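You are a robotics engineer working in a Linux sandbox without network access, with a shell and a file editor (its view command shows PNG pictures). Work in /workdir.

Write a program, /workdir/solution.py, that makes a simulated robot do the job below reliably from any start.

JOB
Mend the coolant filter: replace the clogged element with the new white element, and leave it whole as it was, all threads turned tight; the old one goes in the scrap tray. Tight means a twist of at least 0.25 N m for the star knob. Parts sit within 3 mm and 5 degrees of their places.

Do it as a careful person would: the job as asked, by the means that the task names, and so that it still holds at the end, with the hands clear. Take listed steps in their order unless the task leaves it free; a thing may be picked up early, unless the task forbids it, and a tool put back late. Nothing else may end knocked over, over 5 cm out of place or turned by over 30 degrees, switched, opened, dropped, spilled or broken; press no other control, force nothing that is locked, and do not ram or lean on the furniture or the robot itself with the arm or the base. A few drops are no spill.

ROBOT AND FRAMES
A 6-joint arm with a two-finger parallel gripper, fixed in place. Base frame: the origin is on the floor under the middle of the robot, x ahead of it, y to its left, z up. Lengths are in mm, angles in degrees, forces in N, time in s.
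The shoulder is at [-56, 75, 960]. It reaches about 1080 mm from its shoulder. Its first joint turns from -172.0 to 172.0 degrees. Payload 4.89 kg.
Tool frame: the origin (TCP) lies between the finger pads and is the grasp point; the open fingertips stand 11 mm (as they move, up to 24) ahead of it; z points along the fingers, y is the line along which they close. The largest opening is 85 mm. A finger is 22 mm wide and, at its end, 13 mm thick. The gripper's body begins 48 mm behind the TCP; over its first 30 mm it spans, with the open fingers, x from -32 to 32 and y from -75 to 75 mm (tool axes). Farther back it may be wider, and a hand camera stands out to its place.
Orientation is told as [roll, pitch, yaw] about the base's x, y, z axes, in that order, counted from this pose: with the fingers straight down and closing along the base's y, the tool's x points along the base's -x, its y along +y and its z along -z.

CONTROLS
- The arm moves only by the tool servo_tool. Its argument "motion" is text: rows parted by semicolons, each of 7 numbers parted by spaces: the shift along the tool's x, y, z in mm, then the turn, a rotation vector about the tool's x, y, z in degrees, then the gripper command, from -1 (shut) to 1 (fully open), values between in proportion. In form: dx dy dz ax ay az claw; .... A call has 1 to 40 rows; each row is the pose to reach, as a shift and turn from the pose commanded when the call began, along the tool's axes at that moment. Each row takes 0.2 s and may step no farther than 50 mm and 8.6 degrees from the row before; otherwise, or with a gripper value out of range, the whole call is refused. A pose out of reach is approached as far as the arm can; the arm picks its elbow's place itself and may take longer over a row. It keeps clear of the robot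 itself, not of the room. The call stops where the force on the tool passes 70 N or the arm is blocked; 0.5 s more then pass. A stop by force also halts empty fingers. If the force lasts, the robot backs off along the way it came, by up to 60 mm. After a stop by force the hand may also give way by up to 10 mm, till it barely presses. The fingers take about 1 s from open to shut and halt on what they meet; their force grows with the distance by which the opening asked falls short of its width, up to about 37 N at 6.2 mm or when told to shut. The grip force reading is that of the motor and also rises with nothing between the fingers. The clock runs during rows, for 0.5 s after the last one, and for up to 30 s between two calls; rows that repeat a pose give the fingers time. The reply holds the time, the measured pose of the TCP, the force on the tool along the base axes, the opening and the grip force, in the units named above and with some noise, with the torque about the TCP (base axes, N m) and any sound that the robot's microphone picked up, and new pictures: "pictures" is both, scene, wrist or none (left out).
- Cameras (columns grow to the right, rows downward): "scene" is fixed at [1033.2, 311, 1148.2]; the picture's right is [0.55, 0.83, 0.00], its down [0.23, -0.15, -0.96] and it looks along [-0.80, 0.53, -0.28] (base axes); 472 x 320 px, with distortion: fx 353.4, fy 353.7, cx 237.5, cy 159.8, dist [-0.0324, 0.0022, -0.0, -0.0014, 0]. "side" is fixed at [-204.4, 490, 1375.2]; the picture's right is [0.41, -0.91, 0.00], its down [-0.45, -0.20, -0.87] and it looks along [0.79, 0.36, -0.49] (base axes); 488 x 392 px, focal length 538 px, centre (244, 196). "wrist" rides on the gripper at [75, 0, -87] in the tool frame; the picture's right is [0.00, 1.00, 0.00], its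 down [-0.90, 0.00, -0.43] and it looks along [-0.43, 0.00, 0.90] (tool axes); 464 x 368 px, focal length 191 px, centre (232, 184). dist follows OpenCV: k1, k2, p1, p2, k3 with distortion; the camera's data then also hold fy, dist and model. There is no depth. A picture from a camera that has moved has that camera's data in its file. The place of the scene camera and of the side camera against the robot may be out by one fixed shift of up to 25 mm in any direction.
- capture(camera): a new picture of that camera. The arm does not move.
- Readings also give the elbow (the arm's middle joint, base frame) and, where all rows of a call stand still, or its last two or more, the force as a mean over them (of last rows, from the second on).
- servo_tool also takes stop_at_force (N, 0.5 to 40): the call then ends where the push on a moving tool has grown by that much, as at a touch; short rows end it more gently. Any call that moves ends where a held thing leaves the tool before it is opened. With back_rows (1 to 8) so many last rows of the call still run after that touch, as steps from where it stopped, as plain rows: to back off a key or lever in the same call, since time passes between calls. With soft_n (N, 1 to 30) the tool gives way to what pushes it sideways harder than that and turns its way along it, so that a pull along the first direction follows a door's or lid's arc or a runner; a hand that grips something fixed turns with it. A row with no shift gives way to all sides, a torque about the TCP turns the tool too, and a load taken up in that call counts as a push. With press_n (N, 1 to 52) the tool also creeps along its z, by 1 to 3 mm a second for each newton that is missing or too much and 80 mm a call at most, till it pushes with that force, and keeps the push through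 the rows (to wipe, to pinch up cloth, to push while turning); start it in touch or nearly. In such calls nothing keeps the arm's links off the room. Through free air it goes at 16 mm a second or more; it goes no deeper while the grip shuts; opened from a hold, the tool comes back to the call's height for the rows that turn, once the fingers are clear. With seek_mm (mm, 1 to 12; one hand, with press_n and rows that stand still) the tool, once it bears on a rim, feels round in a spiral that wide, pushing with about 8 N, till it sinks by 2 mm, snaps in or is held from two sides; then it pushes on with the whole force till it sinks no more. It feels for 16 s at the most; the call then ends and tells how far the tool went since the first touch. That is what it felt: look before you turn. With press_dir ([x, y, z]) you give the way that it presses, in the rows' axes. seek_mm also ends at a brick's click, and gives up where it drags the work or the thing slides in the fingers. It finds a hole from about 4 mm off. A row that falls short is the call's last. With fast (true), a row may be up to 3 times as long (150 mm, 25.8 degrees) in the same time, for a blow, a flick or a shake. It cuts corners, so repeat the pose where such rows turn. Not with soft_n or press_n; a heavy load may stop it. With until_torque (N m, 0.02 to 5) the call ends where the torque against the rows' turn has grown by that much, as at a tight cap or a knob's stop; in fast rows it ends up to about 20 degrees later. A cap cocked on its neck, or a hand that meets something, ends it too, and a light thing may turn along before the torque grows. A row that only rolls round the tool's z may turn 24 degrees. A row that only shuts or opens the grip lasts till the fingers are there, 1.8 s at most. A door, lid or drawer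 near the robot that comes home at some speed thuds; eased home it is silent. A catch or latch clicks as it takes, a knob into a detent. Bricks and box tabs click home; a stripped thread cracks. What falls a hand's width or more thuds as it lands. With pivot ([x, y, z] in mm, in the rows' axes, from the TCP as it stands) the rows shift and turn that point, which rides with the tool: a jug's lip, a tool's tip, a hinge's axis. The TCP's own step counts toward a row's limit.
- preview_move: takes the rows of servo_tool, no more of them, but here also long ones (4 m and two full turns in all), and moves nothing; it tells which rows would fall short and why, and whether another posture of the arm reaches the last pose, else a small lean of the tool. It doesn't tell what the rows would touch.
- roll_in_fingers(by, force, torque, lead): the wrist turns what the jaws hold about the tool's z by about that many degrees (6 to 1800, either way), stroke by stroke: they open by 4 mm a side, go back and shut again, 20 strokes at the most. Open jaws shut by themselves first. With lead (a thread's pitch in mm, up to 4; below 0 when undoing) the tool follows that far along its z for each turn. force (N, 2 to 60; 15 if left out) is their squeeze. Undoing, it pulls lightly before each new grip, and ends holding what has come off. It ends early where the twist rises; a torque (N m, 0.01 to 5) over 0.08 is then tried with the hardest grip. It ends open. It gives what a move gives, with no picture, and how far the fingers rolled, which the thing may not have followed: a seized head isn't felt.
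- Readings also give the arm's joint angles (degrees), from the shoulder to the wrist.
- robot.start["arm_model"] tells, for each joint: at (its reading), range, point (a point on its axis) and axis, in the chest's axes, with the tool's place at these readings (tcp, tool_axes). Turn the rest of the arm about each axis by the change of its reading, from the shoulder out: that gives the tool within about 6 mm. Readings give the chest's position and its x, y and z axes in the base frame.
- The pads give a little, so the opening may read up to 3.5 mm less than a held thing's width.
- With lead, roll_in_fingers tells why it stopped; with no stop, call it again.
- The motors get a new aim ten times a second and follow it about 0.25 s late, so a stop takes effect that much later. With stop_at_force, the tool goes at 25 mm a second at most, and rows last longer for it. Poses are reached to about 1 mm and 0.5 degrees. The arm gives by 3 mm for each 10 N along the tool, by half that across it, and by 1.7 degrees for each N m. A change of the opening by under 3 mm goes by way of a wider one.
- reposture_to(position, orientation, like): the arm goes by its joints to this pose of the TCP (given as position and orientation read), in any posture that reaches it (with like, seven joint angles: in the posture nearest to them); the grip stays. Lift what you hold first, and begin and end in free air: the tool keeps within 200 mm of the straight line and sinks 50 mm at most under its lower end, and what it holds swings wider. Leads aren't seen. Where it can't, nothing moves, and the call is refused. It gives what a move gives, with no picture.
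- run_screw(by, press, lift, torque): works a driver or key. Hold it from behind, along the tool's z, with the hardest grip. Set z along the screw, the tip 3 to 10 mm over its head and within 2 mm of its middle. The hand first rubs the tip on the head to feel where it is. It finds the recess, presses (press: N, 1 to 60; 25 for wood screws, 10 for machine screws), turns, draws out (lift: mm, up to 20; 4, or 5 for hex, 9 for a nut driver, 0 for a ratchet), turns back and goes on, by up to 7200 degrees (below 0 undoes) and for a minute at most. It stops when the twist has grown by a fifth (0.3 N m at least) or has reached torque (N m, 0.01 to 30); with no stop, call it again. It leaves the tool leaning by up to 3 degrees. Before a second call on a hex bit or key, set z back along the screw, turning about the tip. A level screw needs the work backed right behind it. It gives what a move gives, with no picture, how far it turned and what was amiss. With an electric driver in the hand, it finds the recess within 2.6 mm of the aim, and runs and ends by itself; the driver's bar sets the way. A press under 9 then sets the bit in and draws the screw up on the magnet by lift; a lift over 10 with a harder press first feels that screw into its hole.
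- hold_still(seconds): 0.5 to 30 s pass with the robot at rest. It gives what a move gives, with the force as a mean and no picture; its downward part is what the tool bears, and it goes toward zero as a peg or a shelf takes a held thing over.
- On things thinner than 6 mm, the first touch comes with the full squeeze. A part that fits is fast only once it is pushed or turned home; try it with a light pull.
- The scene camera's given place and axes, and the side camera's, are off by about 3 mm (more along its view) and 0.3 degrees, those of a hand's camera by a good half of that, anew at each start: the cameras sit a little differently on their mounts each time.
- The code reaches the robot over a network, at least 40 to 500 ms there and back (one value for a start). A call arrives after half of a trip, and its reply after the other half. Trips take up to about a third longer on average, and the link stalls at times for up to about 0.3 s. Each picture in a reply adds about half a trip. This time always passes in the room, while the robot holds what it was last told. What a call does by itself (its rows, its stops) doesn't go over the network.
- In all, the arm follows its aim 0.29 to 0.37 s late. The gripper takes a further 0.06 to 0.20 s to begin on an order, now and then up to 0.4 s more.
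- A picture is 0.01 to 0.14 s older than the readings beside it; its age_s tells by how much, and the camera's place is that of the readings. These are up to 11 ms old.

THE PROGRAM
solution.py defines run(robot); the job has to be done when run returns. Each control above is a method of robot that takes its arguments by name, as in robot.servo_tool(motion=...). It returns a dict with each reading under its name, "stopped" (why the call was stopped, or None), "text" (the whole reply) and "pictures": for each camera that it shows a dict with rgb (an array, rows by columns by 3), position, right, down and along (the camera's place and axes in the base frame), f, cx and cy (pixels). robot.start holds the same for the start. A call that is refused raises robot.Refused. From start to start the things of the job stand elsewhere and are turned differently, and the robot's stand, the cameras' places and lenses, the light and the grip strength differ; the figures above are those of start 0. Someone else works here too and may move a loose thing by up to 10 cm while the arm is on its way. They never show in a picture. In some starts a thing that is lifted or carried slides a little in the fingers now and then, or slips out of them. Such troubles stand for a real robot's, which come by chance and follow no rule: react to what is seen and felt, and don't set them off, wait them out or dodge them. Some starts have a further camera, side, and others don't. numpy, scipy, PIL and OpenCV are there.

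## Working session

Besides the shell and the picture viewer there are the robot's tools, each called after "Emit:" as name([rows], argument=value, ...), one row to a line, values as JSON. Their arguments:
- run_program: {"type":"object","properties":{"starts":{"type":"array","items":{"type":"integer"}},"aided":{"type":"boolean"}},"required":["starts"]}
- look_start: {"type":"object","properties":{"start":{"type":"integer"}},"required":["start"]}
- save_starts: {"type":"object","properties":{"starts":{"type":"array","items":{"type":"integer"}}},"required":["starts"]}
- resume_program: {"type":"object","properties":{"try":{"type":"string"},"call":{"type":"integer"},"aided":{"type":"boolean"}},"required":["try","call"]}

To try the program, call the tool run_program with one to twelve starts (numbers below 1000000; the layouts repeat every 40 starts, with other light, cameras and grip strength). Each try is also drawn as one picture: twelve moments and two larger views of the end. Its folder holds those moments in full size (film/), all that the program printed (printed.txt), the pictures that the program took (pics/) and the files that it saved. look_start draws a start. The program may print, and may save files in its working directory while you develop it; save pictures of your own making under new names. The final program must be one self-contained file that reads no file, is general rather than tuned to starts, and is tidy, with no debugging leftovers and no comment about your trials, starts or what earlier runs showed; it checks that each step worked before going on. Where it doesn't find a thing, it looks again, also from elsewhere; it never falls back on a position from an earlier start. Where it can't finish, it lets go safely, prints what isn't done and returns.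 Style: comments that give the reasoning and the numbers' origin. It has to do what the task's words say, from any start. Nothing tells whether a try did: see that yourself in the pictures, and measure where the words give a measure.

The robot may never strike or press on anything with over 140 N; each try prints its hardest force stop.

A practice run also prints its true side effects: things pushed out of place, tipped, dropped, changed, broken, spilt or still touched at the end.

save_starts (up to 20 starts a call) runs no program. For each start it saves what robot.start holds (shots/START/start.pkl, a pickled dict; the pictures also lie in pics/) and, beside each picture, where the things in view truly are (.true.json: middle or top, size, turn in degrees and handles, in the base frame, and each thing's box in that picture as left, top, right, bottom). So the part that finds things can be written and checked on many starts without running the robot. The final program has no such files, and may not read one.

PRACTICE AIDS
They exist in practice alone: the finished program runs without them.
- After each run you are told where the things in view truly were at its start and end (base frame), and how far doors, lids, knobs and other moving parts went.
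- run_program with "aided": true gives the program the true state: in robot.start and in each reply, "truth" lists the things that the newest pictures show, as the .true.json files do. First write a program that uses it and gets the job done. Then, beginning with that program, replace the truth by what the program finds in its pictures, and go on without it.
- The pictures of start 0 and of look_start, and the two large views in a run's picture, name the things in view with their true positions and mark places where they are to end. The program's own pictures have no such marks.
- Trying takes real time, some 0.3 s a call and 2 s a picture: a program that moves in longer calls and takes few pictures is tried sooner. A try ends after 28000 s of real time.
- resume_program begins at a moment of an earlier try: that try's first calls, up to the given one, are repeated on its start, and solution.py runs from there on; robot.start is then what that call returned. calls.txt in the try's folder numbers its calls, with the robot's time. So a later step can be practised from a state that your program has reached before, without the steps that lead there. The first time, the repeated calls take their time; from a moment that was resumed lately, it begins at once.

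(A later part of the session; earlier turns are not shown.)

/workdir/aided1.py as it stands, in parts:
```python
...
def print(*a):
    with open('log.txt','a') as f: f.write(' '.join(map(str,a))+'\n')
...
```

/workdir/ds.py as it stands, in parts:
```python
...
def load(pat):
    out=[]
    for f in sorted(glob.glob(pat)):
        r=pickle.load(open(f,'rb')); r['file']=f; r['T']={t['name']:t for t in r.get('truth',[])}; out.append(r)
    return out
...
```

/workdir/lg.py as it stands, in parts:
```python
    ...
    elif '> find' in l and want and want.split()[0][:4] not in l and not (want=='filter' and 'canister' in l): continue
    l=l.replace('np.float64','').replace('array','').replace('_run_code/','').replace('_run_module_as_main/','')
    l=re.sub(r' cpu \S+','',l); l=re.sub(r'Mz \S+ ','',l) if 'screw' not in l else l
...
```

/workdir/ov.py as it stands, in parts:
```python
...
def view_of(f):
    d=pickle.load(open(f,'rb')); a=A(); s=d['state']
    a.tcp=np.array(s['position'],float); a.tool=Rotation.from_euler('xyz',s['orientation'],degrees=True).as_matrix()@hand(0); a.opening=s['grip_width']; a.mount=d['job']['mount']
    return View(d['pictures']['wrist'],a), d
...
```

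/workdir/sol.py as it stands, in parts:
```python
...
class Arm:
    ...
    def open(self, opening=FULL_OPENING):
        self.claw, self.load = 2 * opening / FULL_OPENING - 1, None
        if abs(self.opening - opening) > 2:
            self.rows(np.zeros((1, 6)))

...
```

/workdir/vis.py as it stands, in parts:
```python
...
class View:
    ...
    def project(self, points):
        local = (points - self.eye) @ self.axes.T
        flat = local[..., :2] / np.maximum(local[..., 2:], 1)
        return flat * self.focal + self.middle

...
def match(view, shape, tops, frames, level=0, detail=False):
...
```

```bash
cd /workdir && sed -n 225,470p runs/030_start8/log.txt | grep -v find_tray | sed -e 's/np.float64//g; s/array//g; s/ cpu .*//; s/Mz [^ ]* //' | python -c "
import sys,re
for l in sys.stdin:
    if 'TRUTH' in l: l='   T '+' '.join(x for x in re.findall(r\"\('[^)]*\)\",l) if 'filter' in x)+'\n'
    elif '> find' in l and 'canister' not in l: continue
    print(l.rstrip()[:170])
"
```

```text
131 carry/place_top/move 271.5 [529.5, 642.8, 974.1] [-0.2, -0.2, 53.8] F [-0.6, -0.6, -0.5] w 39.7
132 carry/check_hold/look 272.4 [529.0, 642.8, 974.0] [-0.2, -0.2, 53.8] F [-0.12, 0.42, -0.14] w 39.7
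   T ('filter c', [401.0, 706.0, 787.0], 0)
   > check_hold ('white element', ([ -2. ,   0. , -12.4]), (0.1), ([530.1, 644.4, 986.4]))
133 thread_on_rod/place_top/move 274.3 [529.0, 643.8, 951.5] [-0.2, -0.2, 53.8] F [-0.9, 0.1, -0.4] w 39.7
134 thread_on_rod/place_top/move 279.6 [529.0, 642.8, 845.1] [-0.2, -0.3, 53.8] F [-0.2, 0.1, 0.1] w 39.7 ['stopped in row 3: the force on the tool changed by as much a']
135 thread_on_rod/check_hold/look 280.5 [528.9, 642.8, 845.1] [-0.1, -0.2, 53.8] F [0.04, -0.65, 1.26] w 39.7
   T ('filter c', [401.0, 706.0, 787.0], 0)
   > check_hold ('white element', ([ -2. ,   0. , -12.4]), (0.1), ([530.1, 644.4, 857.5]))
136 fit/release/open 282.1 [528.5, 642.6, 843.9] [-0.1, -0.3, 53.8] F [-0.24, -0.33, 0.33] w 62.8
137 release/rise/move 283.5 [529.6, 645.7, 893.8] [-0.1, -0.3, 53.8] F [-0.1, -0.7, 0.4] w 62.8
138 _run_module_as_main/_run_code/look 284.4 [529.6, 645.7, 893.8] [-0.1, -0.3, 53.8] F [-0.22, -0.21, -0.35] w 62.8
   T ('filter c', [401.0, 706.0, 787.0], 0)
139 _run_code/seated/look 285.6 [529.6, 645.7, 893.8] [-0.1, -0.3, 53.8] F [-0.13, -0.07, -0.2] w 62.8
   T ('filter c', [401.0, 706.0, 787.0], 0)
140 look_at/rise/move 287.4 [529.9, 645.0, 945.5] [-0.1, -0.3, 53.8] F [-0.1, -0.8, -0.5] w 62.8
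141 survey/look_at/move 289.2 [380.9, 671.8, 1079.5] [-0.1, 0.2, 64.3] F [-1.0, 0.1, -0.2] w 62.8
142 survey/look_at/look 290.1 [381.9, 671.9, 1079.7] [0.1, 0.2, 64.3] F [-0.39, 0.1, 0.16] w 62.8
   T ('filter c', [401.0, 706.0, 787.0], 0)
   > find ('canister', np.True_, 130, ([399.9, 706.5, 833.4]), 'tilt', 0, '', 'spin', 10, False, 0.43)
   > posture ('canister', 0, 0, 'room', (20.6))
143 _run_code/grip/open 293.6 [381.9, 671.9, 1079.7] [0.0, 0.2, 64.3] F [0.12, -0.04, -0.2] w 78.7
144 grip/travel/move 295.2 [400.5, 707.0, 942.5] [0.1, 0.3, 64.3] F [0.1, -0.6, -0.1] w 78.7
145 grip/travel/move 296.3 [398.6, 703.7, 869.5] [-0.4, -0.1, 64.3] F [0.5, 0.3, -1.0] w 78.7
146 _run_code/grip/look 297.2 [398.5, 703.8, 869.8] [-0.4, -0.2, 64.3] F [-0.22, -0.1, 0.08] w 78.7
   T ('filter c', [401.0, 706.0, 787.0], 0)
   > find ('canister', np.True_, 12, ([400.8, 705.6, 833.4]), 'tilt', 0, '', 'spin', 10, False, 0.43)
147 grip/take/move 300.4 [399.2, 706.5, 817.8] [0.0, 0.2, 64.3] F [0.1, 0.1, -1.3] w 78.7
148 grip/take/shut 302.6 [399.6, 706.5, 818.1] [0.1, -0.1, 64.3] F [0.03, -0.15, 0.25] w 55.5
149 lift/rise/move 305.0 [403.1, 705.2, 956.8] [0.4, -0.1, 64.3] F [-1.0, -1.5, 0.9] w 0.0 ['stopped in row 9: the held thing left the tool; the commande']
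PRINT The canister: it slipped out of the fingers; looking again.
150 _run_code/recover/open 306.7 [403.1, 705.5, 956.3] [0.4, -0.1, 64.3] F [0.02, -0.03, 0.04] w 60.3
151 survey/look_at/move 308.3 [381.0, 671.6, 1077.3] [0.0, 0.0, 64.3] F [-0.1, -0.3, 0.6] w 60.3
152 survey/look_at/look 309.2 [380.8, 672.3, 1077.8] [0.0, 0.1, 64.3] F [0.18, -0.24, -0.05] w 60.3
   T ('filter c', [402.0, 749.0, 767.0], 90)
   > find ('canister', np.False_, 130, ([400.8, 705.6, 833.4]), 'tilt', 0, '', 'spin', 10, False, None)
   > find ('canister', np.False_, 280, ([400.8, 705.6, 833.4]), 'tilt', 0, '', 'spin', 10, False, None)
153 survey/look_at/move 317.6 [439.2, 686.1, 1077.7] [-0.1, 0.0, 154.2] F [-0.2, 0.4, 0.4] w 60.3
154 survey/look_at/look 318.6 [439.2, 686.1, 1077.8] [-0.2, 0.1, 154.1] F [-0.21, 0.11, 0.19] w 60.3
   T ('filter c', [402.0, 749.0, 767.0], 90)
   > find ('canister', np.False_, 130, ([400.8, 705.6, 833.4]), 'tilt', 0, '', 'spin', 10, False, None)
   > find ('canister', np.False_, 280, ([400.8, 705.6, 833.4]), 'tilt', 0, '', 'spin', 10, False, None)
155 survey/look_at/move 329.9 [371.7, 720.4, 1077.4] [0.0, -0.2, -9.4] F [0.1, 0.1, -0.4] w 60.3
156 survey/look_at/move 331.1 [365.4, 724.2, 1077.6] [0.1, -0.2, -25.9] F [1.2, -0.6, -0.2] w 60.3
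157 survey/look_at/look 332.0 [365.2, 724.0, 1077.7] [0.1, -0.2, -25.8] F [0.29, 0.3, -0.11] w 60.3
   T ('filter c', [402.0, 749.0, 767.0], 90)
   > find ('canister', np.False_, 130, ([400.8, 705.6, 833.4]), 'tilt', 0, '', 'spin', 10, False, None)
   > find ('canister', np.False_, 280, ([400.8, 705.6, 833.4]), 'tilt', 0, '', 'spin', 10, False, None)
   > find_anyhow ('canister', np.True_, 2039, ([448.5, 753.1, 767.1]), 'foot', ([401.7, 749.2, 739.4]), 'tilt', 90, 5, 'spin', -85, [0.3, 0.26, 0.32])
158 examine/look_at/move 354.0 [382.7, 709.6, 948.1] [0.1, -9.7, 65.6] F [0.9, 0.2, 0.4] w 60.3
159 examine/look_at/look 355.0 [382.6, 709.7, 948.2] [0.1, -9.7, 65.5] F [-0.02, 0.33, 0.32] w 60.3
   T ('filter c', [402.0, 749.0, 767.0], 90)
160 examine/look_at/move 359.2 [444.3, 753.7, 947.5] [-0.4, -10.2, -174.3] F [0.6, -0.1, 0.4] w 60.3
161 examine/look_at/look 360.1 [444.5, 753.7, 947.4] [-0.4, -10.3, -174.5] F [-0.17, 0.03, 0.03] w 60.3
   T ('filter c', [402.0, 749.0, 767.0], 90)
162 examine/look_at/move 365.4 [398.4, 774.5, 946.5] [-0.3, -10.2, 20.0] F [0.2, 0.7, 1.2] w 60.3
163 examine/look_at/move 367.9 [378.2, 783.7, 947.1] [0.4, -10.3, -54.7] F [0.5, 0.7, 0.9] w 60.3
164 examine/look_at/look 368.8 [378.4, 783.6, 946.7] [0.3, -10.3, -54.6] F [-0.09, 0.2, 0.23] w 60.3
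   T ('filter c', [402.0, 749.0, 767.0], 90)
   > find_anyhow ('canister', np.True_, 289, ([449.1, 752.9, 767.1]), 'foot', ([402.3, 749.2, 739.4]), 'tilt', 90, 5, 'spin', -85, [0.33, 0.34, 0.36])
   > posture ('canister', -61, 0, 'room', (49.1))
165 _run_code/grip_fallen/open 393.4 [378.4, 783.6, 946.7] [0.3, -10.3, -54.6] F [0.23, -0.01, 0.21] w 78.3
166 grip_fallen/travel/move 396.0 [401.4, 748.9, 943.2] [-0.1, -0.1, 4.6] F [0.7, -0.3, 0.4] w 78.3
167 grip_fallen/travel/move 398.2 [401.3, 748.7, 828.6] [0.1, 0.2, 4.5] F [0.5, 0.2, 0.0] w 78.3
168 grip_fallen/take/move 400.9 [402.3, 748.9, 780.4] [0.1, 0.2, 4.5] F [-0.1, 0.5, 0.2] w 78.3
169 grip_fallen/take/shut 404.2 [402.2, 749.0, 780.5] [-0.4, 0.1, 4.5] F [-0.18, -0.16, 0.27] w 54.0
170 lift/rise/move 407.5 [402.6, 750.0, 1018.9] [-0.3, 0.1, 4.5] F [0.6, -0.2, -2.2] w 54.0
171 lift/check_hold/look 408.4 [402.6, 750.0, 1018.8] [-0.2, 0.1, 4.5] F [0.16, 0.6, -1.67] w 54.0
   T ('filter c', [402.0, 750.0, 1005.0], 90)
   > check_hold ('canister', ([-47.1,   0. ,  13.3]), (-89.9), ([ 449.5,  753.6, 1005.4]))
   > parking_place (([365.2, 625. , 739.4]), np.float32(95.0))
   > posture ('canister', 90, 0, 'room', (60.0))
172 carry/place_top/move 413.3 [365.1, 623.1, 1020.1] [-0.2, 0.0, 154.1] F [-0.6, 0.0, -2.4] w 54.0
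173 carry/check_hold/look 414.3 [365.1, 622.8, 1020.1] [-0.2, 0.0, 154.0] F [-0.41, 0.19, -1.63] w 54.0
   T ('filter c', [366.0, 623.0, 1007.0], 90)
   > check_hold ('canister', ([-47.1,   0. ,  13.3]), (-89.9), ([ 322.8,  643.5, 1006.8]))
174 park/place_top/move 416.8 [365.6, 625.7, 840.4] [-0.2, 0.0, 154.0] F [-0.4, 0.3, -3.1] w 54.0
175 set_down/place_top/move 420.2 [366.3, 622.2, 780.6] [-0.2, 0.0, 154.0] F [-0.1, -0.3, -1.5] w 54.0 ['stopped in row 2: the force on the tool changed by as much a']
176 set_down/check_hold/look 421.2 [366.4, 622.3, 780.5] [-0.3, 0.0, 154.0] F [0.51, -0.21, -0.92] w 54.0
   T ('filter c', [367.0, 622.0, 767.0], 90)
   > check_hold ('canister', ([-47.1,   0. ,  13.3]), (-89.9), ([324.1, 643. , 767.2]))
177 set_down/release/open 422.9 [366.3, 622.3, 780.5] [-0.3, 0.0, 154.0] F [-0.11, 0.08, -0.09] w 78.5
178 release/rise/move 424.1 [367.3, 622.9, 804.8] [-0.3, 0.0, 154.0] F [0.7, -0.1, -0.8] w 78.5
179 look_at/rise/move 426.2 [365.6, 624.7, 943.8] [-0.2, 0.0, 154.0] F [0.1, 1.6, 0.4] w 78.5
180 survey/look_at/move 429.2 [349.3, 587.4, 1079.2] [-0.3, -0.1, 63.8] F [0.4, -0.6, -0.6] w 78.5
181 survey/look_at/look 430.1 [349.7, 587.5, 1079.3] [-0.3, -0.1, 64.0] F [-0.2, -0.04, 0.0] w 78.5
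   T ('filter c', [367.0, 622.0, 767.0], 90)
   > find ('canister', np.False_, 130, ([324.1, 643. , 767.2]), 'tilt', 90, 154, 'spin', 64, False, None)
   > find ('canister', np.False_, 280, ([324.1, 643. , 767.2]), 'tilt', 90, 154, 'spin', 64, False, None)
182 survey/look_at/move 438.0 [398.7, 605.1, 1075.6] [0.3, 0.0, 153.6] F [-1.0, 0.0, 0.2] w 78.5
183 survey/look_at/look 438.9 [398.5, 605.1, 1075.8] [0.3, 0.1, 153.5] F [-0.08, -0.13, -0.05] w 78.5
   T ('filter c', [367.0, 622.0, 767.0], 90)
   > find ('canister', np.False_, 130, ([324.1, 643. , 767.2]), 'tilt', 90, 154, 'spin', 64, False, None)
   > find ('canister', np.False_, 280, ([324.1, 643. , 767.2]), 'tilt', 90, 154, 'spin', 64, False, None)
184 survey/look_at/move 449.7 [339.1, 636.6, 1078.6] [0.2, 0.2, -9.5] F [0.3, -0.4, -0.3] w 78.5
185 survey/look_at/move 450.8 [333.2, 639.8, 1078.5] [0.1, 0.2, -25.9] F [-0.1, 0.0, -0.2] w 78.5
186 survey/look_at/look 451.7 [333.4, 639.7, 1078.5] [0.1, 0.2, -25.8] F [-0.26, -0.1, -0.17] w 78.5
   T ('filter c', [367.0, 622.0, 767.0], 90)
   > find ('canister', np.False_, 130, ([324.1, 643. , 767.2]), 'tilt', 90, 154, 'spin', 64, False, None)
   > find ('canister', np.False_, 280, ([324.1, 643. , 767.2]), 'tilt', 90, 154, 'spin', 64, False, None)
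   > find_anyhow ('canister', np.True_, 1160, ([326.1, 644.5, 767.3]), 'foot', ([368. , 623.3, 739.4]), 'tilt', 90, 153, 'spin', 63, [0.25, 0.33, 0.33])
187 examine/look_at/move 468.6 [348.5, 587.3, 946.5] [0.1, -10.0, 63.4] F [-0.1, 0.0, -0.4] w 78.5
188 examine/look_at/look 469.5 [348.3, 587.3, 946.4] [0.1, -10.0, 63.3] F [-0.12, 0.1, -0.13] w 78.5
   T ('filter c', [367.0, 622.0, 767.0], 90)
189 examine/look_at/move 473.5 [410.9, 625.2, 948.4] [-0.2, -10.0, -176.1] F [0.4, 0.6, 0.0] w 78.5
190 examine/look_at/look 474.4 [410.7, 625.2, 948.5] [-0.2, -10.0, -176.2] F [-0.23, -0.12, -0.11] w 78.5
   T ('filter c', [367.0, 622.0, 767.0], 90)
191 examine/look_at/move 479.5 [364.9, 647.5, 948.7] [0.0, -9.9, 18.3] F [0.4, -0.7, 0.0] w 78.5
192 examine/look_at/move 482.1 [343.8, 656.5, 947.7] [0.1, -10.0, -56.1] F [0.7, -0.4, 0.4] w 78.5
193 examine/look_at/look 483.0 [344.0, 656.5, 947.8] [0.1, -10.0, -56.0] F [0.12, -0.33, -0.13] w 78.5
   T ('filter c', [367.0, 622.0, 767.0], 90)
   > find_anyhow ('canister', np.True_, 289, ([324.5, 642.8, 767.2]), 'foot', ([366.9, 622.5, 739.4]), 'tilt', 90, 154, 'spin', 64, [0.37, 0.42, 0.25])
   > posture ('canister', 90, 45, 'room', (8.2))
194 grip_fallen/travel/move 513.6 [354.2, 638.1, 946.4] [0.1, 24.8, 75.4] F [0.3, 0.6, -0.3] w 78.5
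195 grip_fallen/travel/move 516.9 [361.0, 626.4, 944.5] [0.3, 45.3, 154.5] F [-0.2, 0.9, 0.2] w 78.5
196 grip_fallen/travel/move 518.1 [357.6, 626.5, 824.9] [-0.3, 44.9, 154.0] F [1.4, 0.6, -0.1] w 78.5
197 grip_fallen/take/move 520.9 [360.9, 625.2, 774.2] [-0.2, 44.9, 154.0] F [0.5, -0.3, -0.2] w 78.5
198 grip_fallen/take/shut 523.0 [361.0, 625.2, 774.2] [0.1, 45.1, 154.5] F [0.05, 0.0, 0.26] w 53.8
199 lift/rise/move 526.4 [362.5, 626.2, 1014.3] [0.1, 45.0, 154.5] F [0.2, 0.6, -2.3] w 53.8
200 lift/check_hold/look 527.3 [362.7, 626.2, 1014.0] [0.1, 45.1, 154.5] F [0.14, 0.28, -2.06] w 53.8
   T ('filter c', [369.0, 623.0, 1007.0], 90)
   > check_hold ('canister', ([-33.6,  -0. , -23.7]), (-44.9), ([ 326.2,  643.7, 1007. ]))
   > parking_place (([525.2, 770. , 739.4]), np.float32(75.0))
   > posture ('canister', -30, -45, 'room', (16.5))
201 carry/place_top/move 532.8 [482.9, 733.6, 979.3] [0.5, -24.0, 57.7] F [0.4, 0.3, -2.1] w 53.8
202 carry/place_top/move 535.3 [517.4, 765.0, 967.3] [0.3, -44.7, 28.5] F [0.6, 0.0, 0.2] w 0.0 ['heard: thud', 'stopped in row 6: the held thing left the tool; the comma
PRINT The canister: it slipped out of the fingers; looking again.
203 _run_code/recover/open 537.2 [517.3, 765.0, 967.3] [0.3, -44.7, 28.5] F [0.09, -0.01, 0.3] w 60.1
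204 survey/look_at/move 539.9 [478.5, 694.1, 1069.7] [-0.1, -8.3, 58.9] F [0.9, 0.2, 0.0] w 60.1
205 survey/look_at/look 540.8 [478.7, 694.3, 1069.5] [-0.1, -8.3, 58.8] F [0.18, -0.16, 0.04] w 60.1
   T ('filter c', [448.0, 749.0, 768.0], 90)
   > find ('canister', np.False_, 130, ([ 523.7,  768.3, 1007.8]), 'tilt', 0, '', 'spin', -58, False, None)
   > find ('canister', np.False_, 280, ([ 523.7,  768.3, 1007.8]), 'tilt', 0, '', 'spin', -58, False, None)
PRINT Looking for the canister: no pose gives that view.
PRINT Looking for the canister: no pose gives that view.
206 survey/look_at/move 549.3 [475.5, 438.8, 1079.3] [0.0, 0.2, 46.7] F [0.7, 0.3, 0.9] w 60.1
207 survey/look_at/look 550.3 [475.4, 439.0, 1079.4] [0.0, 0.3, 46.8] F [0.1, 0.27, 0.09] w 60.1
   T ('filter c', [448.0, 749.0, 768.0], 90)
   > find ('canister', np.False_, 130, ([ 523.7,  768.3, 1007.8]), 'tilt', 0, '', 'spin', -58, False, None)
   > find ('canister', np.False_, 280, ([ 523.7,  768.3, 1007.8]), 'tilt', 0, '', 'spin', -58, False, None)
208 survey/look_at/move 556.5 [647.2, 556.4, 1067.3] [-0.1, -7.9, 43.6] F [0.0, 1.0, 0.5] w 60.1
209 survey/look_at/look 557.5 [647.1, 556.0, 1067.0] [0.1, -8.1, 43.6] F [0.07, 0.11, -0.21] w 60.1
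   T ('filter c', [448.0, 749.0, 768.0], 90)
   > find ('canister', np.False_, 130, ([ 523.7,  768.3, 1007.8]), 'tilt', 0, '', 'spin', -58, False, None)
   > find ('canister', np.False_, 280, ([ 523.7,  768.3, 1007.8]), 'tilt', 0, '', 'spin', -58, False, None)
   > find_anyhow ('canister', np.True_, 2330, ([402.6, 761.7, 767.2]), 'foot', ([448.1, 749.9, 739.4]), 'tilt', 90, 165, 'spin', -105, [0.41, 0.04, 0.36])
210 examine/look_at/move 574.9 [432.1, 716.9, 948.5] [-0.1, -9.6, 62.5] F [-0.7, -0.1, -0.9] w 60.1
211 examine/look_at/look 575.9 [432.1, 716.9, 948.5] [0.0, -9.7, 62.5] F [-0.19, -0.01, 0.21] w 60.1
   T ('filter c', [448.0, 749.0, 768.0], 90)
212 examine/look_at/move 580.2 [457.0, 748.0, 949.3] [-0.4, -1.8, -177.2] F [0.3, 0.7, -0.3] w 60.1
213 examine/look_at/look 581.1 [457.0, 747.9, 949.4] [-0.4, -1.8, -177.4] F [0.19, 0.2, 0.17] w 60.1
   T ('filter c', [448.0, 749.0, 768.0], 90)
214 examine/look_at/move 586.3 [447.7, 757.4, 953.0] [-0.2, -1.9, 17.1] F [0.6, 0.5, 0.2] w 60.1
215 examine/look_at/move 588.8 [442.2, 761.7, 953.0] [-0.1, -2.0, -57.2] F [-0.5, -0.3, -0.6] w 60.1
216 examine/look_at/look 589.7 [442.3, 761.6, 952.7] [-0.1, -2.0, -57.1] F [-0.03, -0.16, -0.2] w 60.1
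   T ('filter c', [448.0, 749.0, 768.0], 90)
   > find_anyhow ('canister', np.True_, 289, ([403.1, 761.3, 767.2]), 'foot', ([448.5, 749.4, 739.4]), 'tilt', 90, 165, 'spin', -105, [0.38, 0.38, 0.3])
   > posture ('canister', 102, 45, 'room', (8.6))
217 _run_code/grip_fallen/open 616.6 [442.3, 761.6, 952.8] [-0.1, -2.0, -57.1] F [0.03, -0.09, 0.2] w 78.3
218 grip_fallen/travel/move 621.6 [373.5, 620.4, 948.3] [-0.1, 26.5, 77.5] F [-0.6, 0.1, 0.6] w 78.3
219 grip_fallen/travel/move 624.9 [442.0, 751.4, 944.0] [0.4, 45.2, 165.5] F [-0.2, 0.4, -0.2] w 78.3
220 grip_fallen/travel/move 626.3 [440.6, 752.6, 825.4] [-0.4, 45.0, 164.9] F [-0.4, -0.2, -1.1] w 78.3
221 grip_fallen/take/move 629.0 [440.2, 751.2, 773.6] [0.6, 44.7, 165.6] F [-1.1, 0.1, -0.7] w 78.3
222 grip_fallen/take/shut 631.2 [440.2, 751.3, 773.8] [0.5, 44.7, 165.6] F [-0.04, 0.05, 0.23] w 55.5
223 lift/rise/move 634.5 [439.3, 750.5, 1016.0] [0.5, 44.8, 165.6] F [0.2, 0.4, -1.5] w 55.5
224 lift/check_hold/look 635.4 [439.2, 750.5, 1016.1] [0.4, 44.8, 165.6] F [0.15, 0.03, -2.11] w 55.5
   T ('filter c', [447.0, 748.0, 1010.0], 90)
   > check_hold ('canister', ([-32. ,  -0. , -22.4]), (-45.3), ([ 402. ,  760.2, 1009.5]))
   > parking_place (([390.2, 615. , 739.4]), np.float32(75.9845))
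   > posture ('canister', 91, -45, 'room', (21.4))
225 carry/place_top/move 639.3 [400.2, 618.7, 971.7] [-0.7, -39.3, 153.0] F [-0.5, -0.1, 0.0] w 0.1 ['heard: thud', 'stopped in row 13: the held thing left the tool; the 
PRINT The canister: it slipped out of the fingers; looking again.
226 _run_code/recover/open 641.0 [398.7, 619.6, 972.1] [-0.5, -39.2, 152.9] F [-0.18, -0.15, 0.05] w 60.4
227 survey/look_at/move 645.0 [378.6, 587.2, 1078.1] [0.1, -0.1, 61.8] F [-0.3, 0.2, 0.3] w 60.4
228 survey/look_at/look 646.0 [378.6, 587.2, 1078.0] [0.1, -0.1, 61.9] F [-0.01, -0.14, 0.24] w 60.4
   T ('filter c', [373.0, 664.0, 768.0], 90)
   > find ('canister', np.False_, 130, ([ 390.7,  623.2, 1009.3]), 'tilt', 6, 158, 'spin', -118, False, None)
   > find ('canister', np.False_, 280, ([ 390.7,  623.2, 1009.3]), 'tilt', 6, 158, 'spin', -118, False, None)
229 survey/look_at/move 653.8 [428.5, 603.3, 1077.4] [0.4, -0.1, 151.4] F [-0.1, 0.6, 0.7] w 60.4
230 survey/look_at/look 654.8 [428.4, 603.3, 1077.5] [0.4, -0.1, 151.3] F [0.32, -0.03, 0.06] w 60.4
   T ('filter c', [373.0, 664.0, 768.0], 90)
   > find ('canister', np.False_, 130, ([ 390.7,  623.2, 1009.3]), 'tilt', 6, 158, 'spin', -118, False, None)
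   > find ('canister', np.False_, 280, ([ 390.7,  623.2, 1009.3]), 'tilt', 6, 158, 'spin', -118, False, None)
231 survey/look_at/move 664.1 [366.9, 636.1, 1076.4] [0.0, -0.3, -11.8] F [-0.2, 0.0, -0.3] w 60.4
232 survey/look_at/move 665.2 [360.7, 640.1, 1076.4] [0.0, -0.3, -27.9] F [0.0, 0.1, -0.4] w 60.4
233 survey/look_at/look 666.1 [360.9, 640.0, 1076.4] [0.1, -0.3, -27.8] F [-0.13, -0.32, -0.24] w 60.4
   T ('filter c', [373.0, 664.0, 768.0], 90)
   > find ('canister', np.False_, 130, ([ 390.7,  623.2, 1009.3]), 'tilt', 6, 158, 'spin', -118, False, None)
   > find ('canister', np.False_, 280, ([ 390.7,  623.2, 1009.3]), 'tilt', 6, 158, 'spin', -118, False, None)
   > find_anyhow ('canister', np.True_, 2138, ([327.8, 674.2, 767.2]), 'foot', ([373.6, 663.7, 739.4]), 'tilt', 90, 167, 'spin', -103, [0.24, 0.31, 0.33])
234 examine/look_at/move 688.6 [355.4, 625.4, 947.5] [0.1, -10.1, 64.5] F [-0.6, -1.0, 0.8] w 60.4
235 examine/look_at/look 689.5 [355.6, 625.3, 947.5] [0.1, -10.1, 64.3] F [0.05, 0.06, 0.02] w 60.4
   T ('filter c', [373.0, 664.0, 768.0], 90)
236 examine/look_at/move 693.5 [415.3, 668.2, 948.1] [0.1, -10.0, -175.0] F [0.8, 0.0, -0.5] w 60.4
237 examine/look_at/look 694.4 [415.1, 668.3, 948.2] [0.0, -9.9, -175.1] F [-0.02, -0.08, -0.29] w 60.4
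   T ('filter c', [373.0, 664.0, 768.0], 90)
```

```bash
cd /workdir && cat > t27.py <<'EOF'
import glob,re,numpy as np
key={'canister':'filter c','white element':'white el','clogged element':'clogged ','star knob':'star kno'}
nr=0
for run in sorted(glob.glob('runs/0*_start*')):
    try: L=open(run+'/log.txt').read().split('\n')
    except: continue
    nr+=1
    for i,l in enumerate(L):
        m=re.match(r'PRINT (?:The|Setting the) (.*?)(?: aside)?: it slipped',l)
        if not m: continue
        call=[x for x in L[:i] if re.match(r'\d+ ',x)][-1]
        pos=np.array(eval(re.search(r'\[[-\d., ]+\]',call).group(0)))
        T=[x for x in L[i:] if 'TRUTH' in x and key[m.group(1)] in x]
        t=re.search(r"\('%s', (\[.*?\]), (\S+?)\)"%key[m.group(1)],T[0]) if T else None
        d=np.hypot(*(np.array(eval(t.group(1)))-pos)[:2]) if t else -1
        print(run[5:],m.group(1)[:8],call.split()[1].split('/')[-3:][0:2],'z',round(pos[2]-740),'->',(round(d),eval(t.group(1))[2]-740,t.group(2)) if t else None)
print(nr)
EOF
python t27.py
```

```text
016_start11 white el ['lift', 'rise'] z 208 -> (13, 36.0, '0')
016_start4 canister ['lift', 'rise'] z 230 -> (1, 87.0, '0')
017_start56 white el ['lift', 'rise'] z 164 -> (5, 36.0, '0')
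017_start56 white el ['lift', 'rise'] z 221 -> (10, 36.0, '0')
017_start57 white el ['lift', 'rise'] z 235 -> (31, 36.0, '0')
019_start31 canister ['lift', 'rise'] z 179 -> (3, 47.0, '0')
019_start33 canister ['lift', 'rise'] z 185 -> (3, 47.0, '0')
020_start65 star kno ['_run_code', 'park'] z 142 -> (174, 13.0, '180')
020_start67 canister ['lift', 'rise'] z 223 -> (4, 94.0, '3')
020_start67 clogged  ['scrap_clogged', 'scrap'] z 87 -> (10, 36.0, '0')
020_start67 clogged  ['lift', 'rise'] z 203 -> (14, 36.0, '0')
020_start68 star kno ['_run_code', 'park'] z 164 -> (37, 19.0, '90')
020_start69 canister ['_run_code', 'fit'] z 134 -> (47, 47.0, '0')
020_start70 canister ['_run_code', 'park'] z 116 -> (18, 28.0, '90')
020_start72 star kno ['_run_code', 'park'] z 74 -> (19, 16.0, '53')
020_start75 canister ['_run_code', 'fit'] z 121 -> (56, 47.0, '0')
020_start76 white el ['_run_code', 'fit'] z 90 -> (32, 36.0, '0')
021_start37 clogged  ['lift', 'rise'] z 232 -> (3, 82.0, '0')
021_start37 clogged  ['carry', 'place_top'] z 234 -> (34, 24.0, '90')
021_start45 canister ['lift', 'rise'] z 228 -> (1, 87.0, '0')
022_start37 clogged  ['lift', 'rise'] z 216 -> (2, 82.0, '0')
022_start63 canister ['lift', 'rise'] z 247 -> (2, 87.0, '0')
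022_start63 canister ['lift', 'rise'] z 214 -> (19, 47.0, '0')
023_start77 canister ['_run_code', 'park'] z 111 -> (36, 28.0, '90')
023_start78 canister ['lift', 'rise'] z 222 -> (1, 87.0, '0')
023_start78 canister ['lift', 'rise'] z 252 -> (4, 102.0, '10')
023_start79 canister ['_run_code', 'fit'] z 127 -> (136, 46.0, '123')
023_start80 star kno ['_run_code', 'screw_on'] z 144 -> (195, 16.0, '53')
023_start81 canister ['lift', 'rise'] z 236 -> (1, 87.0, '0')
023_start81 canister ['lift', 'rise'] z 242 -> (1, 87.0, '0')
023_start81 white el ['_run_code', 'fit'] z 91 -> (17, 20.0, '90')
023_start82 canister ['_run_code', 'park'] z 129 -> (26, 27.0, '90')
023_start83 canister ['_run_code', 'fit'] z 131 -> (32, 28.0, '90')
023_start85 star kno ['_run_code', 'screw_on'] z 128 -> (26, 16.0, '53')
024_start78 canister ['park', 'place_top'] z 149 -> (47, 28.0, '90')
024_start78 clogged  ['lift', 'rise'] z 232 -> (1, 82.0, '0')
025_start81 white el ['_run_code', 'fit'] z 91 -> (18, 20.0, '90')
025_start82 canister ['_run_code', 'park'] z 127 -> (347, -712.0, '90')
025_start86 canister ['_run_code', 'fit'] z 120 -> (66, 28.0, '90')
025_start87 clogged  ['scrap_clogged', 'scrap'] z 108 -> (32, 36.0, '0')
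025_start88 star kno ['_run_code', 'screw_on'] z 133 -> (44, 16.0, '52')
025_start89 canister ['_run_code', 'park'] z 130 -> (13, 28.0, '90')
025_start90 canister ['_run_code', 'fit'] z 127 -> (7, 28.0, '90')
026_start81 white el ['_run_code', 'fit'] z 93 -> (18, 20.0, '90')
026_start86 canister ['_run_code', 'fit'] z 121 -> (60, 47.0, '180')
026_start88 star kno ['_run_code', 'screw_on'] z 135 -> (77, 16.0, '52')
026_start89 canister ['_run_code', 'park'] z 131 -> (17, 28.0, '90')
026_start90 canister ['_run_code', 'fit'] z 126 -> (3, 28.0, '90')
026_start91 clogged  ['scrap_clogged', 'scrap'] z 95 -> (12, 20.0, '90')
026_start92 star kno ['_run_code', 'screw_on'] z 143 -> (229, 13.0, '180')
026_start93 white el ['_run_code', 'fit'] z 85 -> (7, 20.0, '90')
027_start81 white el ['_run_code', 'fit'] z 94 -> (17, 20.0, '90')
027_start81 canister ['lift', 'rise'] z 177 -> (2, 47.0, '0')
027_start86 canister ['_run_code', 'fit'] z 119 -> (49, 47.0, '180')
027_start91 clogged  ['scrap_clogged', 'scrap'] z 95 -> (14, 20.0, '90')
027_start93 white el ['_run_code', 'fit'] z 86 -> (11, 20.0, '90')
027_start94 star kno ['_run_code', 'screw_on'] z 83 -> (16, 16.0, '52')
027_start95 canister ['lift', 'rise'] z 251 -> (1, 87.0, '0')
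027_start95 canister ['lift', 'rise'] z 251 -> (3, 87.0, '0')
027_start95 canister ['_run_code', 'park'] z 108 -> (1187, -712.0, '90')
027_start97 clogged  ['scrap_clogged', 'scrap'] z 94 -> (15, 20.0, '90')
027_start98 star kno ['_run_code', 'screw_on'] z 108 -> (123, 13.0, '180')
030_start20 canister ['lift', 'rise'] z 234 -> (4, 94.0, '3')
030_start22 canister ['carry', 'place_top'] z 252 -> (123, 28.0, '90')
030_start32 canister ['lift', 'rise'] z 190 -> (9, 47.0, '0')
030_start8 canister ['lift', 'rise'] z 217 -> (44, 27.0, '90')
030_start8 canister ['carry', 'place_top'] z 227 -> (71, 28.0, '90')
030_start8 canister ['carry', 'place_top'] z 232 -> (53, 28.0, '90')
151
```

```bash
cd /workdir && ls shots | wc -l; ls shots/8 shots/8/pics 2>/dev/null; ls runs/030_start8 | grep -v pkl; cat exp_slip.py
```

```text
40
shots/8:
pics
start.pkl

shots/8/pics:
000_scene.json
000_scene.png
000_scene.true.json
000_side.json
000_side.png
000_side.true.json
000_wrist.json
000_wrist.png
000_wrist.true.json
calls.txt
film.png
log.txt
printed.txt
solution.py


# ======== experiment: let one part fall while it is carried
_carry=Job.carry
def _sab(self,foot,yaws,lean):
    if not hasattr(self,'rng'):
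        self.rng=np.random.default_rng(int(self.robot.start['pictures']['wrist']['rgb'].astype(int).sum())%100000)
        self.nc=0; self.when=int(self.rng.choice(WHEN))
    self.nc+=1
    if self.nc==self.when:
        arm=self.arm; part=self.held; rng=self.rng
        spot=self.scene.parking_place(part,40,arm.foot,self.scene.axis)
        self.place_top(at_height(spot,part.top[2]))
        for _ in range(30):
            tool=hand(arm.bearing(spot)+rng.uniform(-100,100),-rng.uniform(42,55))
            z=self.scene.bench+(rng.uniform(70,170) if part is self.knob else part.height+rng.uniform(15,40))
            if arm.reaches(at_height(spot,z),tool) and arm.reaches(at_height(spot,arm.tcp[2]),tool): break
        else: tool=arm.tool
        arm.move(at_height(spot,arm.tcp[2]),tool); arm.move(at_height(spot,z),tool); self.follow()
        arm.open(85); print('SABOTAGE',part.name,spot.round())
        part.frame=turn(UP*part.spin); part.top=spot+UP*(part.height+170)
        self.robot.hold_still(seconds=1)
        raise Mishap('it slipped out of the fingers')
    return _carry(self,foot,yaws,lean)
Job.carry=_sab
WHEN=[2,3,4,4,5,6]
```

```bash
cd /workdir && for r in 030_start11 030_start32 029_start9331; do echo == $r; grep -n -B14 -A1 "not square" runs/$r/log.txt 2>/dev/null| grep -E "posture|PRINT|find \('star" | cut -c1-200; done; python - <<'EOF'
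import json
T=json.load(open('/workdir/shots/8/pics/000_side.true.json'))
for t in (T if isinstance(T,list) else T.get('things',T)): print({k:v for k,v in t.items() if k!='box'})
EOF
```

```text
== 030_start11
312-   > posture ('star knob', 13, -8, 'room', np.float64(20.8)) cpu 0.2
317-   > find ('star knob', np.True_, 12, array([406.6, 546.2, 766. ]), 'tilt', 1, -63, 'spin', 10, False, 0.56) cpu 0.3
324:PRINT The star knob: it is not square in the fingers; looking again.
== 030_start32
333-   > posture ('star knob', 12, -8, 'room', np.float64(12.9)) cpu 0.2
338-   > find ('star knob', np.True_, 12, array([438.2, 556.5, 766.1]), 'tilt', 2, -42, 'spin', 10, False, 0.55) cpu 0.2
345:PRINT The star knob: it is not square in the fingers; looking again.
== 029_start9331
{'name': 'white element', 'centre': [354.0, 589.0, 776.0], 'size': [40.0, 40.0, 72.0], 'yaw': 150.0, 'tilt': 0, 'foot_top_z': [740.0, 812.0]}
{'name': 'filter canister', 'centre': [530.0, 645.0, 827.0], 'size': [56.0, 56.0, 94.0], 'yaw': 0.0, 'tilt': 0, 'foot_top_z': [780.0, 874.0]}
{'name': 'star knob', 'centre': [530.0, 645.0, 887.0], 'size': [42.0, 38.0, 26.0], 'yaw': 0.0, 'tilt': 0, 'foot_top_z': [874.0, 900.0]}
{'name': 'filter scrap tray', 'top': [700.0, 655.0, 744.0], 'size': [112.0, 132.0], 'yaw': 0.0}
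```

View /workdir/runs/030_start8/film.png

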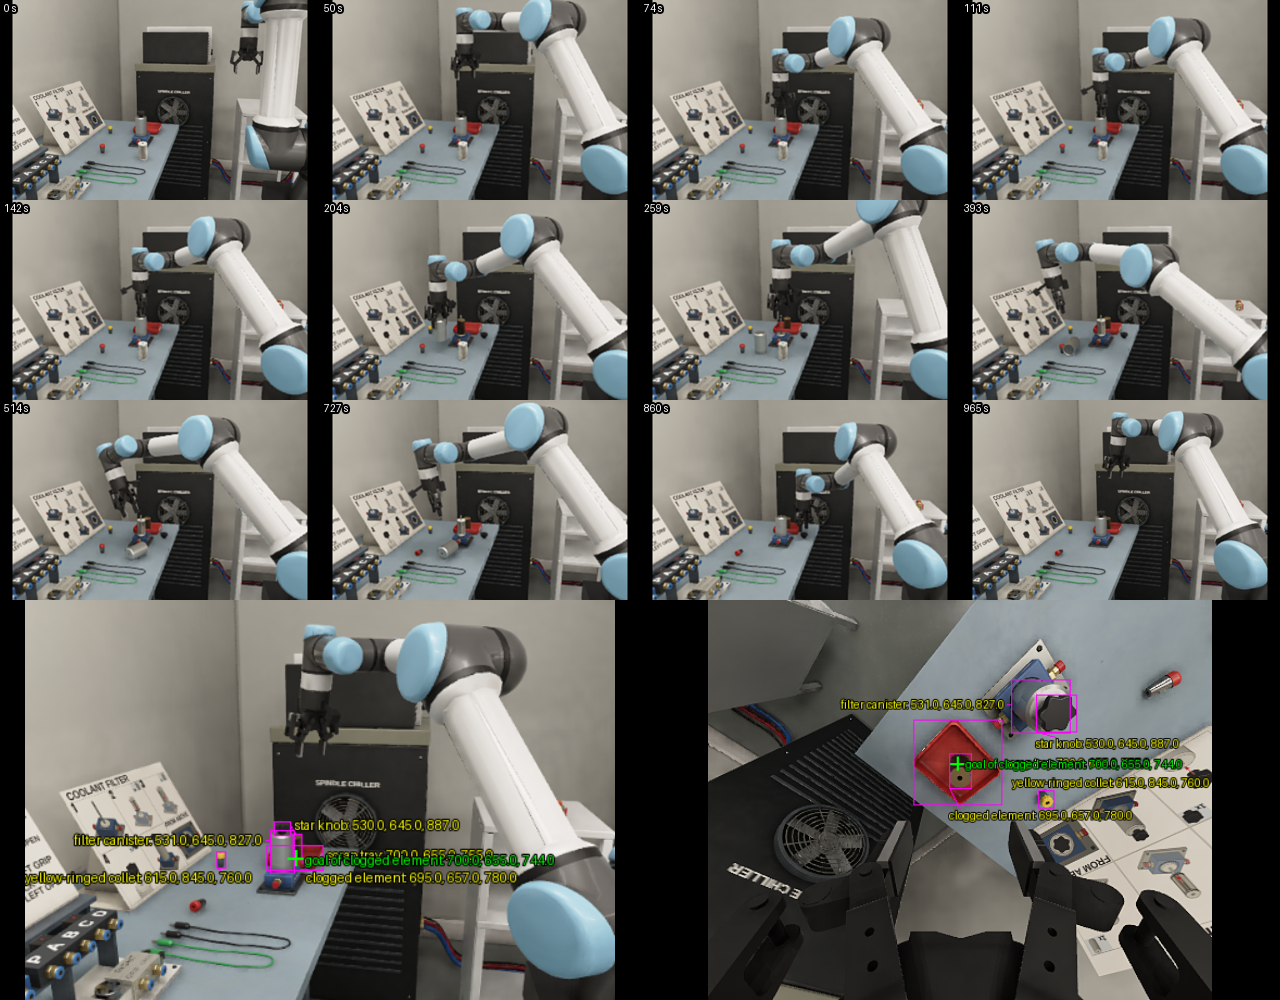

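```bash
cd /workdir && ls runs/030_start8/*.pkl | sed -n 36,70p | xargs -n1 basename | tr '\n' ' '; python - <<'EOF'
from ov import *
import glob
ims=[]
for n in (142,152,159,161,171,181):
    f=glob.glob(f'runs/030_start8/{n:03d}_*.pkl')[0]
    v,d=view_of(f)
    c=v.project(np.array([[400,770,750.]]))[0]
    im=cv2.getRectSubPix(np.uint8(v.rgb),(140,140),(float(c[0]),float(c[1])))
    im=cv2.resize(im,None,fx=3,fy=3,interpolation=cv2.INTER_CUBIC); cv2.putText(im,str(n),(5,25),0,.8,(255,255,0),2); ims.append(im)
    print(n,[(t['name'],t['centre'],t.get('tilt')) for t in d['truth'] if 'collet' in t['name']])
cv2.imwrite('v/m.png',np.vstack([np.hstack(ims[:3]),np.hstack(ims[3:])])[...,::-1])
EOF
```

```text
142_look_at.pkl 146_grip.pkl 152_look_at.pkl 154_look_at.pkl 157_look_at.pkl 159_look_at.pkl 161_look_at.pkl 164_look_at.pkl 171_check_hold.pkl 173_check_hold.pkl 176_check_hold.pkl 181_look_at.pkl 183_look_at.pkl 186_look_at.pkl 188_look_at.pkl 190_look_at.pkl 193_look_at.pkl 200_check_hold.pkl 205_look_at.pkl 207_look_at.pkl 209_look_at.pkl 211_look_at.pkl 213_look_at.pkl 216_look_at.pkl 224_check_hold.pkl 228_look_at.pkl 230_look_at.pkl 233_look_at.pkl 235_look_at.pkl 237_look_at.pkl 240_look_at.pkl 248_check_hold.pkl 250_check_hold.pkl 253_check_hold.pkl 258_look_at.pkl 142 [('red-ringed collet', [375.0, 785.0, 760.0], 0), ('yellow-ringed collet', [615.0, 845.0, 760.0], 0)]
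152 [('red-ringed collet', [375.0, 786.0, 760.0], 0), ('yellow-ringed collet', [615.0, 845.0, 760.0], 0)]
159 [('red-ringed collet', [375.0, 786.0, 760.0], 0), ('yellow-ringed collet', [615.0, 845.0, 760.0], 0)]
161 [('red-ringed collet', [375.0, 786.0, 760.0], 0), ('yellow-ringed collet', [615.0, 845.0, 760.0], 0)]
171 [('red-ringed collet', [375.0, 786.0, 760.0], 0), ('yellow-ringed collet', [615.0, 845.0, 760.0], 0)]
181 [('red-ringed collet', [375.0, 786.0, 760.0], 0)]
```

View /workdir/v/m.png

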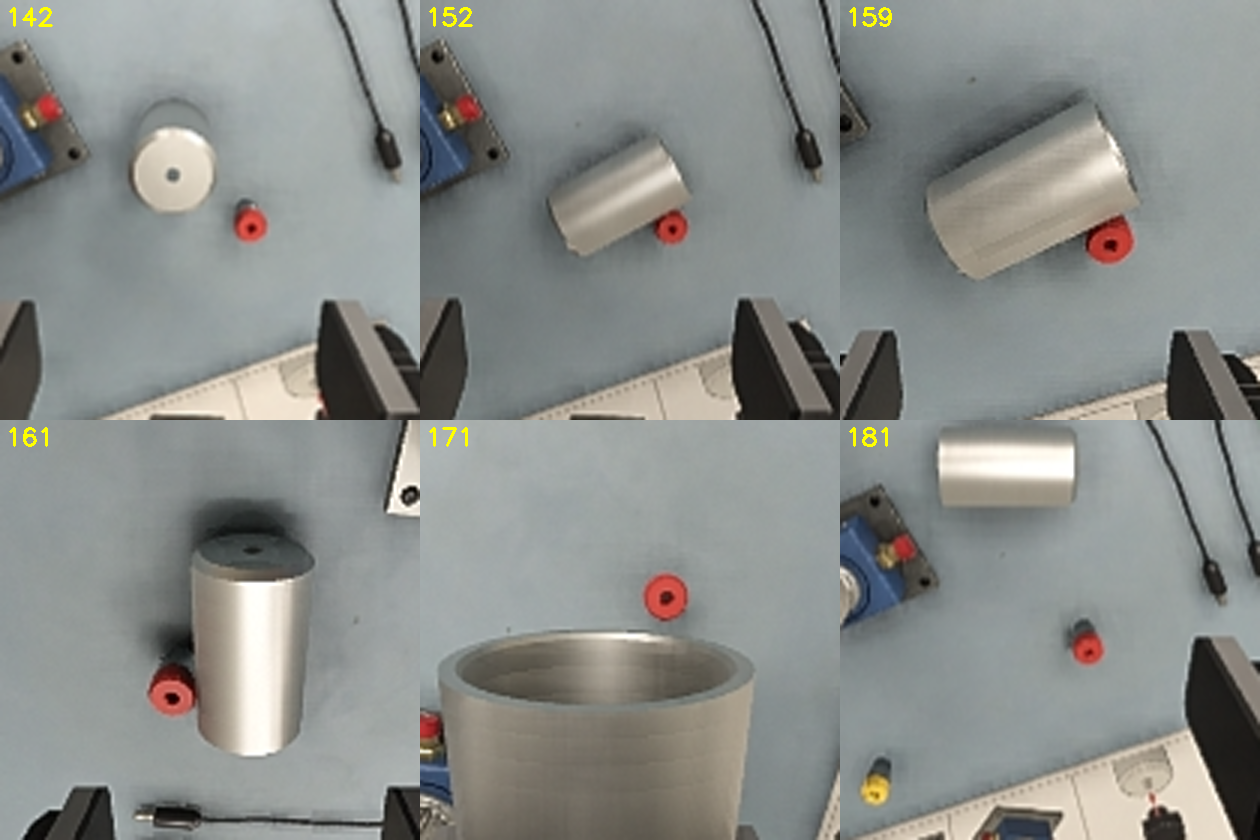

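```bash
cd /workdir && python - <<'EOF'
from ov import *
import glob
for f in sorted(glob.glob('runs/030_start8/[0-9]*.pkl')):
    n=int(f.split('/')[-1][:3])
    if not 180<n<235: continue
    d=pickle.load(open(f,'rb'))
    print(n,d['time'],[(t['centre'],t.get('tilt')) for t in d['truth'] if 'red-ringed collet' in t['name'] or 'canister' in t['name']])
EOF
```

```text
181 430.1 [([367.0, 622.0, 767.0], 90), ([375.0, 786.0, 760.0], 0)]
183 438.9 [([367.0, 622.0, 767.0], 90), ([375.0, 786.0, 760.0], 0)]
186 451.7 [([367.0, 622.0, 767.0], 90), ([375.0, 786.0, 760.0], 0)]
188 469.5 [([367.0, 622.0, 767.0], 90), ([375.0, 786.0, 760.0], 0)]
190 474.4 [([367.0, 622.0, 767.0], 90), ([375.0, 786.0, 760.0], 0)]
193 483.0 [([367.0, 622.0, 767.0], 90), ([375.0, 786.0, 760.0], 0)]
200 527.3 [([369.0, 623.0, 1007.0], 90), ([375.0, 786.0, 760.0], 0)]
205 540.8 [([448.0, 749.0, 768.0], 90), ([354.0, 791.0, 751.0], 83)]
207 550.3 [([448.0, 749.0, 768.0], 90)]
209 557.5 [([448.0, 749.0, 768.0], 90)]
211 575.9 [([448.0, 749.0, 768.0], 90), ([354.0, 791.0, 751.0], 83)]
213 581.1 [([448.0, 749.0, 768.0], 90), ([354.0, 791.0, 751.0], 83)]
216 589.7 [([448.0, 749.0, 768.0], 90), ([354.0, 791.0, 751.0], 83)]
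224 635.4 [([447.0, 748.0, 1010.0], 90), ([354.0, 791.0, 751.0], 83)]
228 646.0 [([373.0, 664.0, 768.0], 90), ([354.0, 791.0, 751.0], 83)]
230 654.8 [([373.0, 664.0, 768.0], 90), ([354.0, 791.0, 751.0], 83)]
233 666.1 [([373.0, 664.0, 768.0], 90), ([354.0, 791.0, 751.0], 83)]
```

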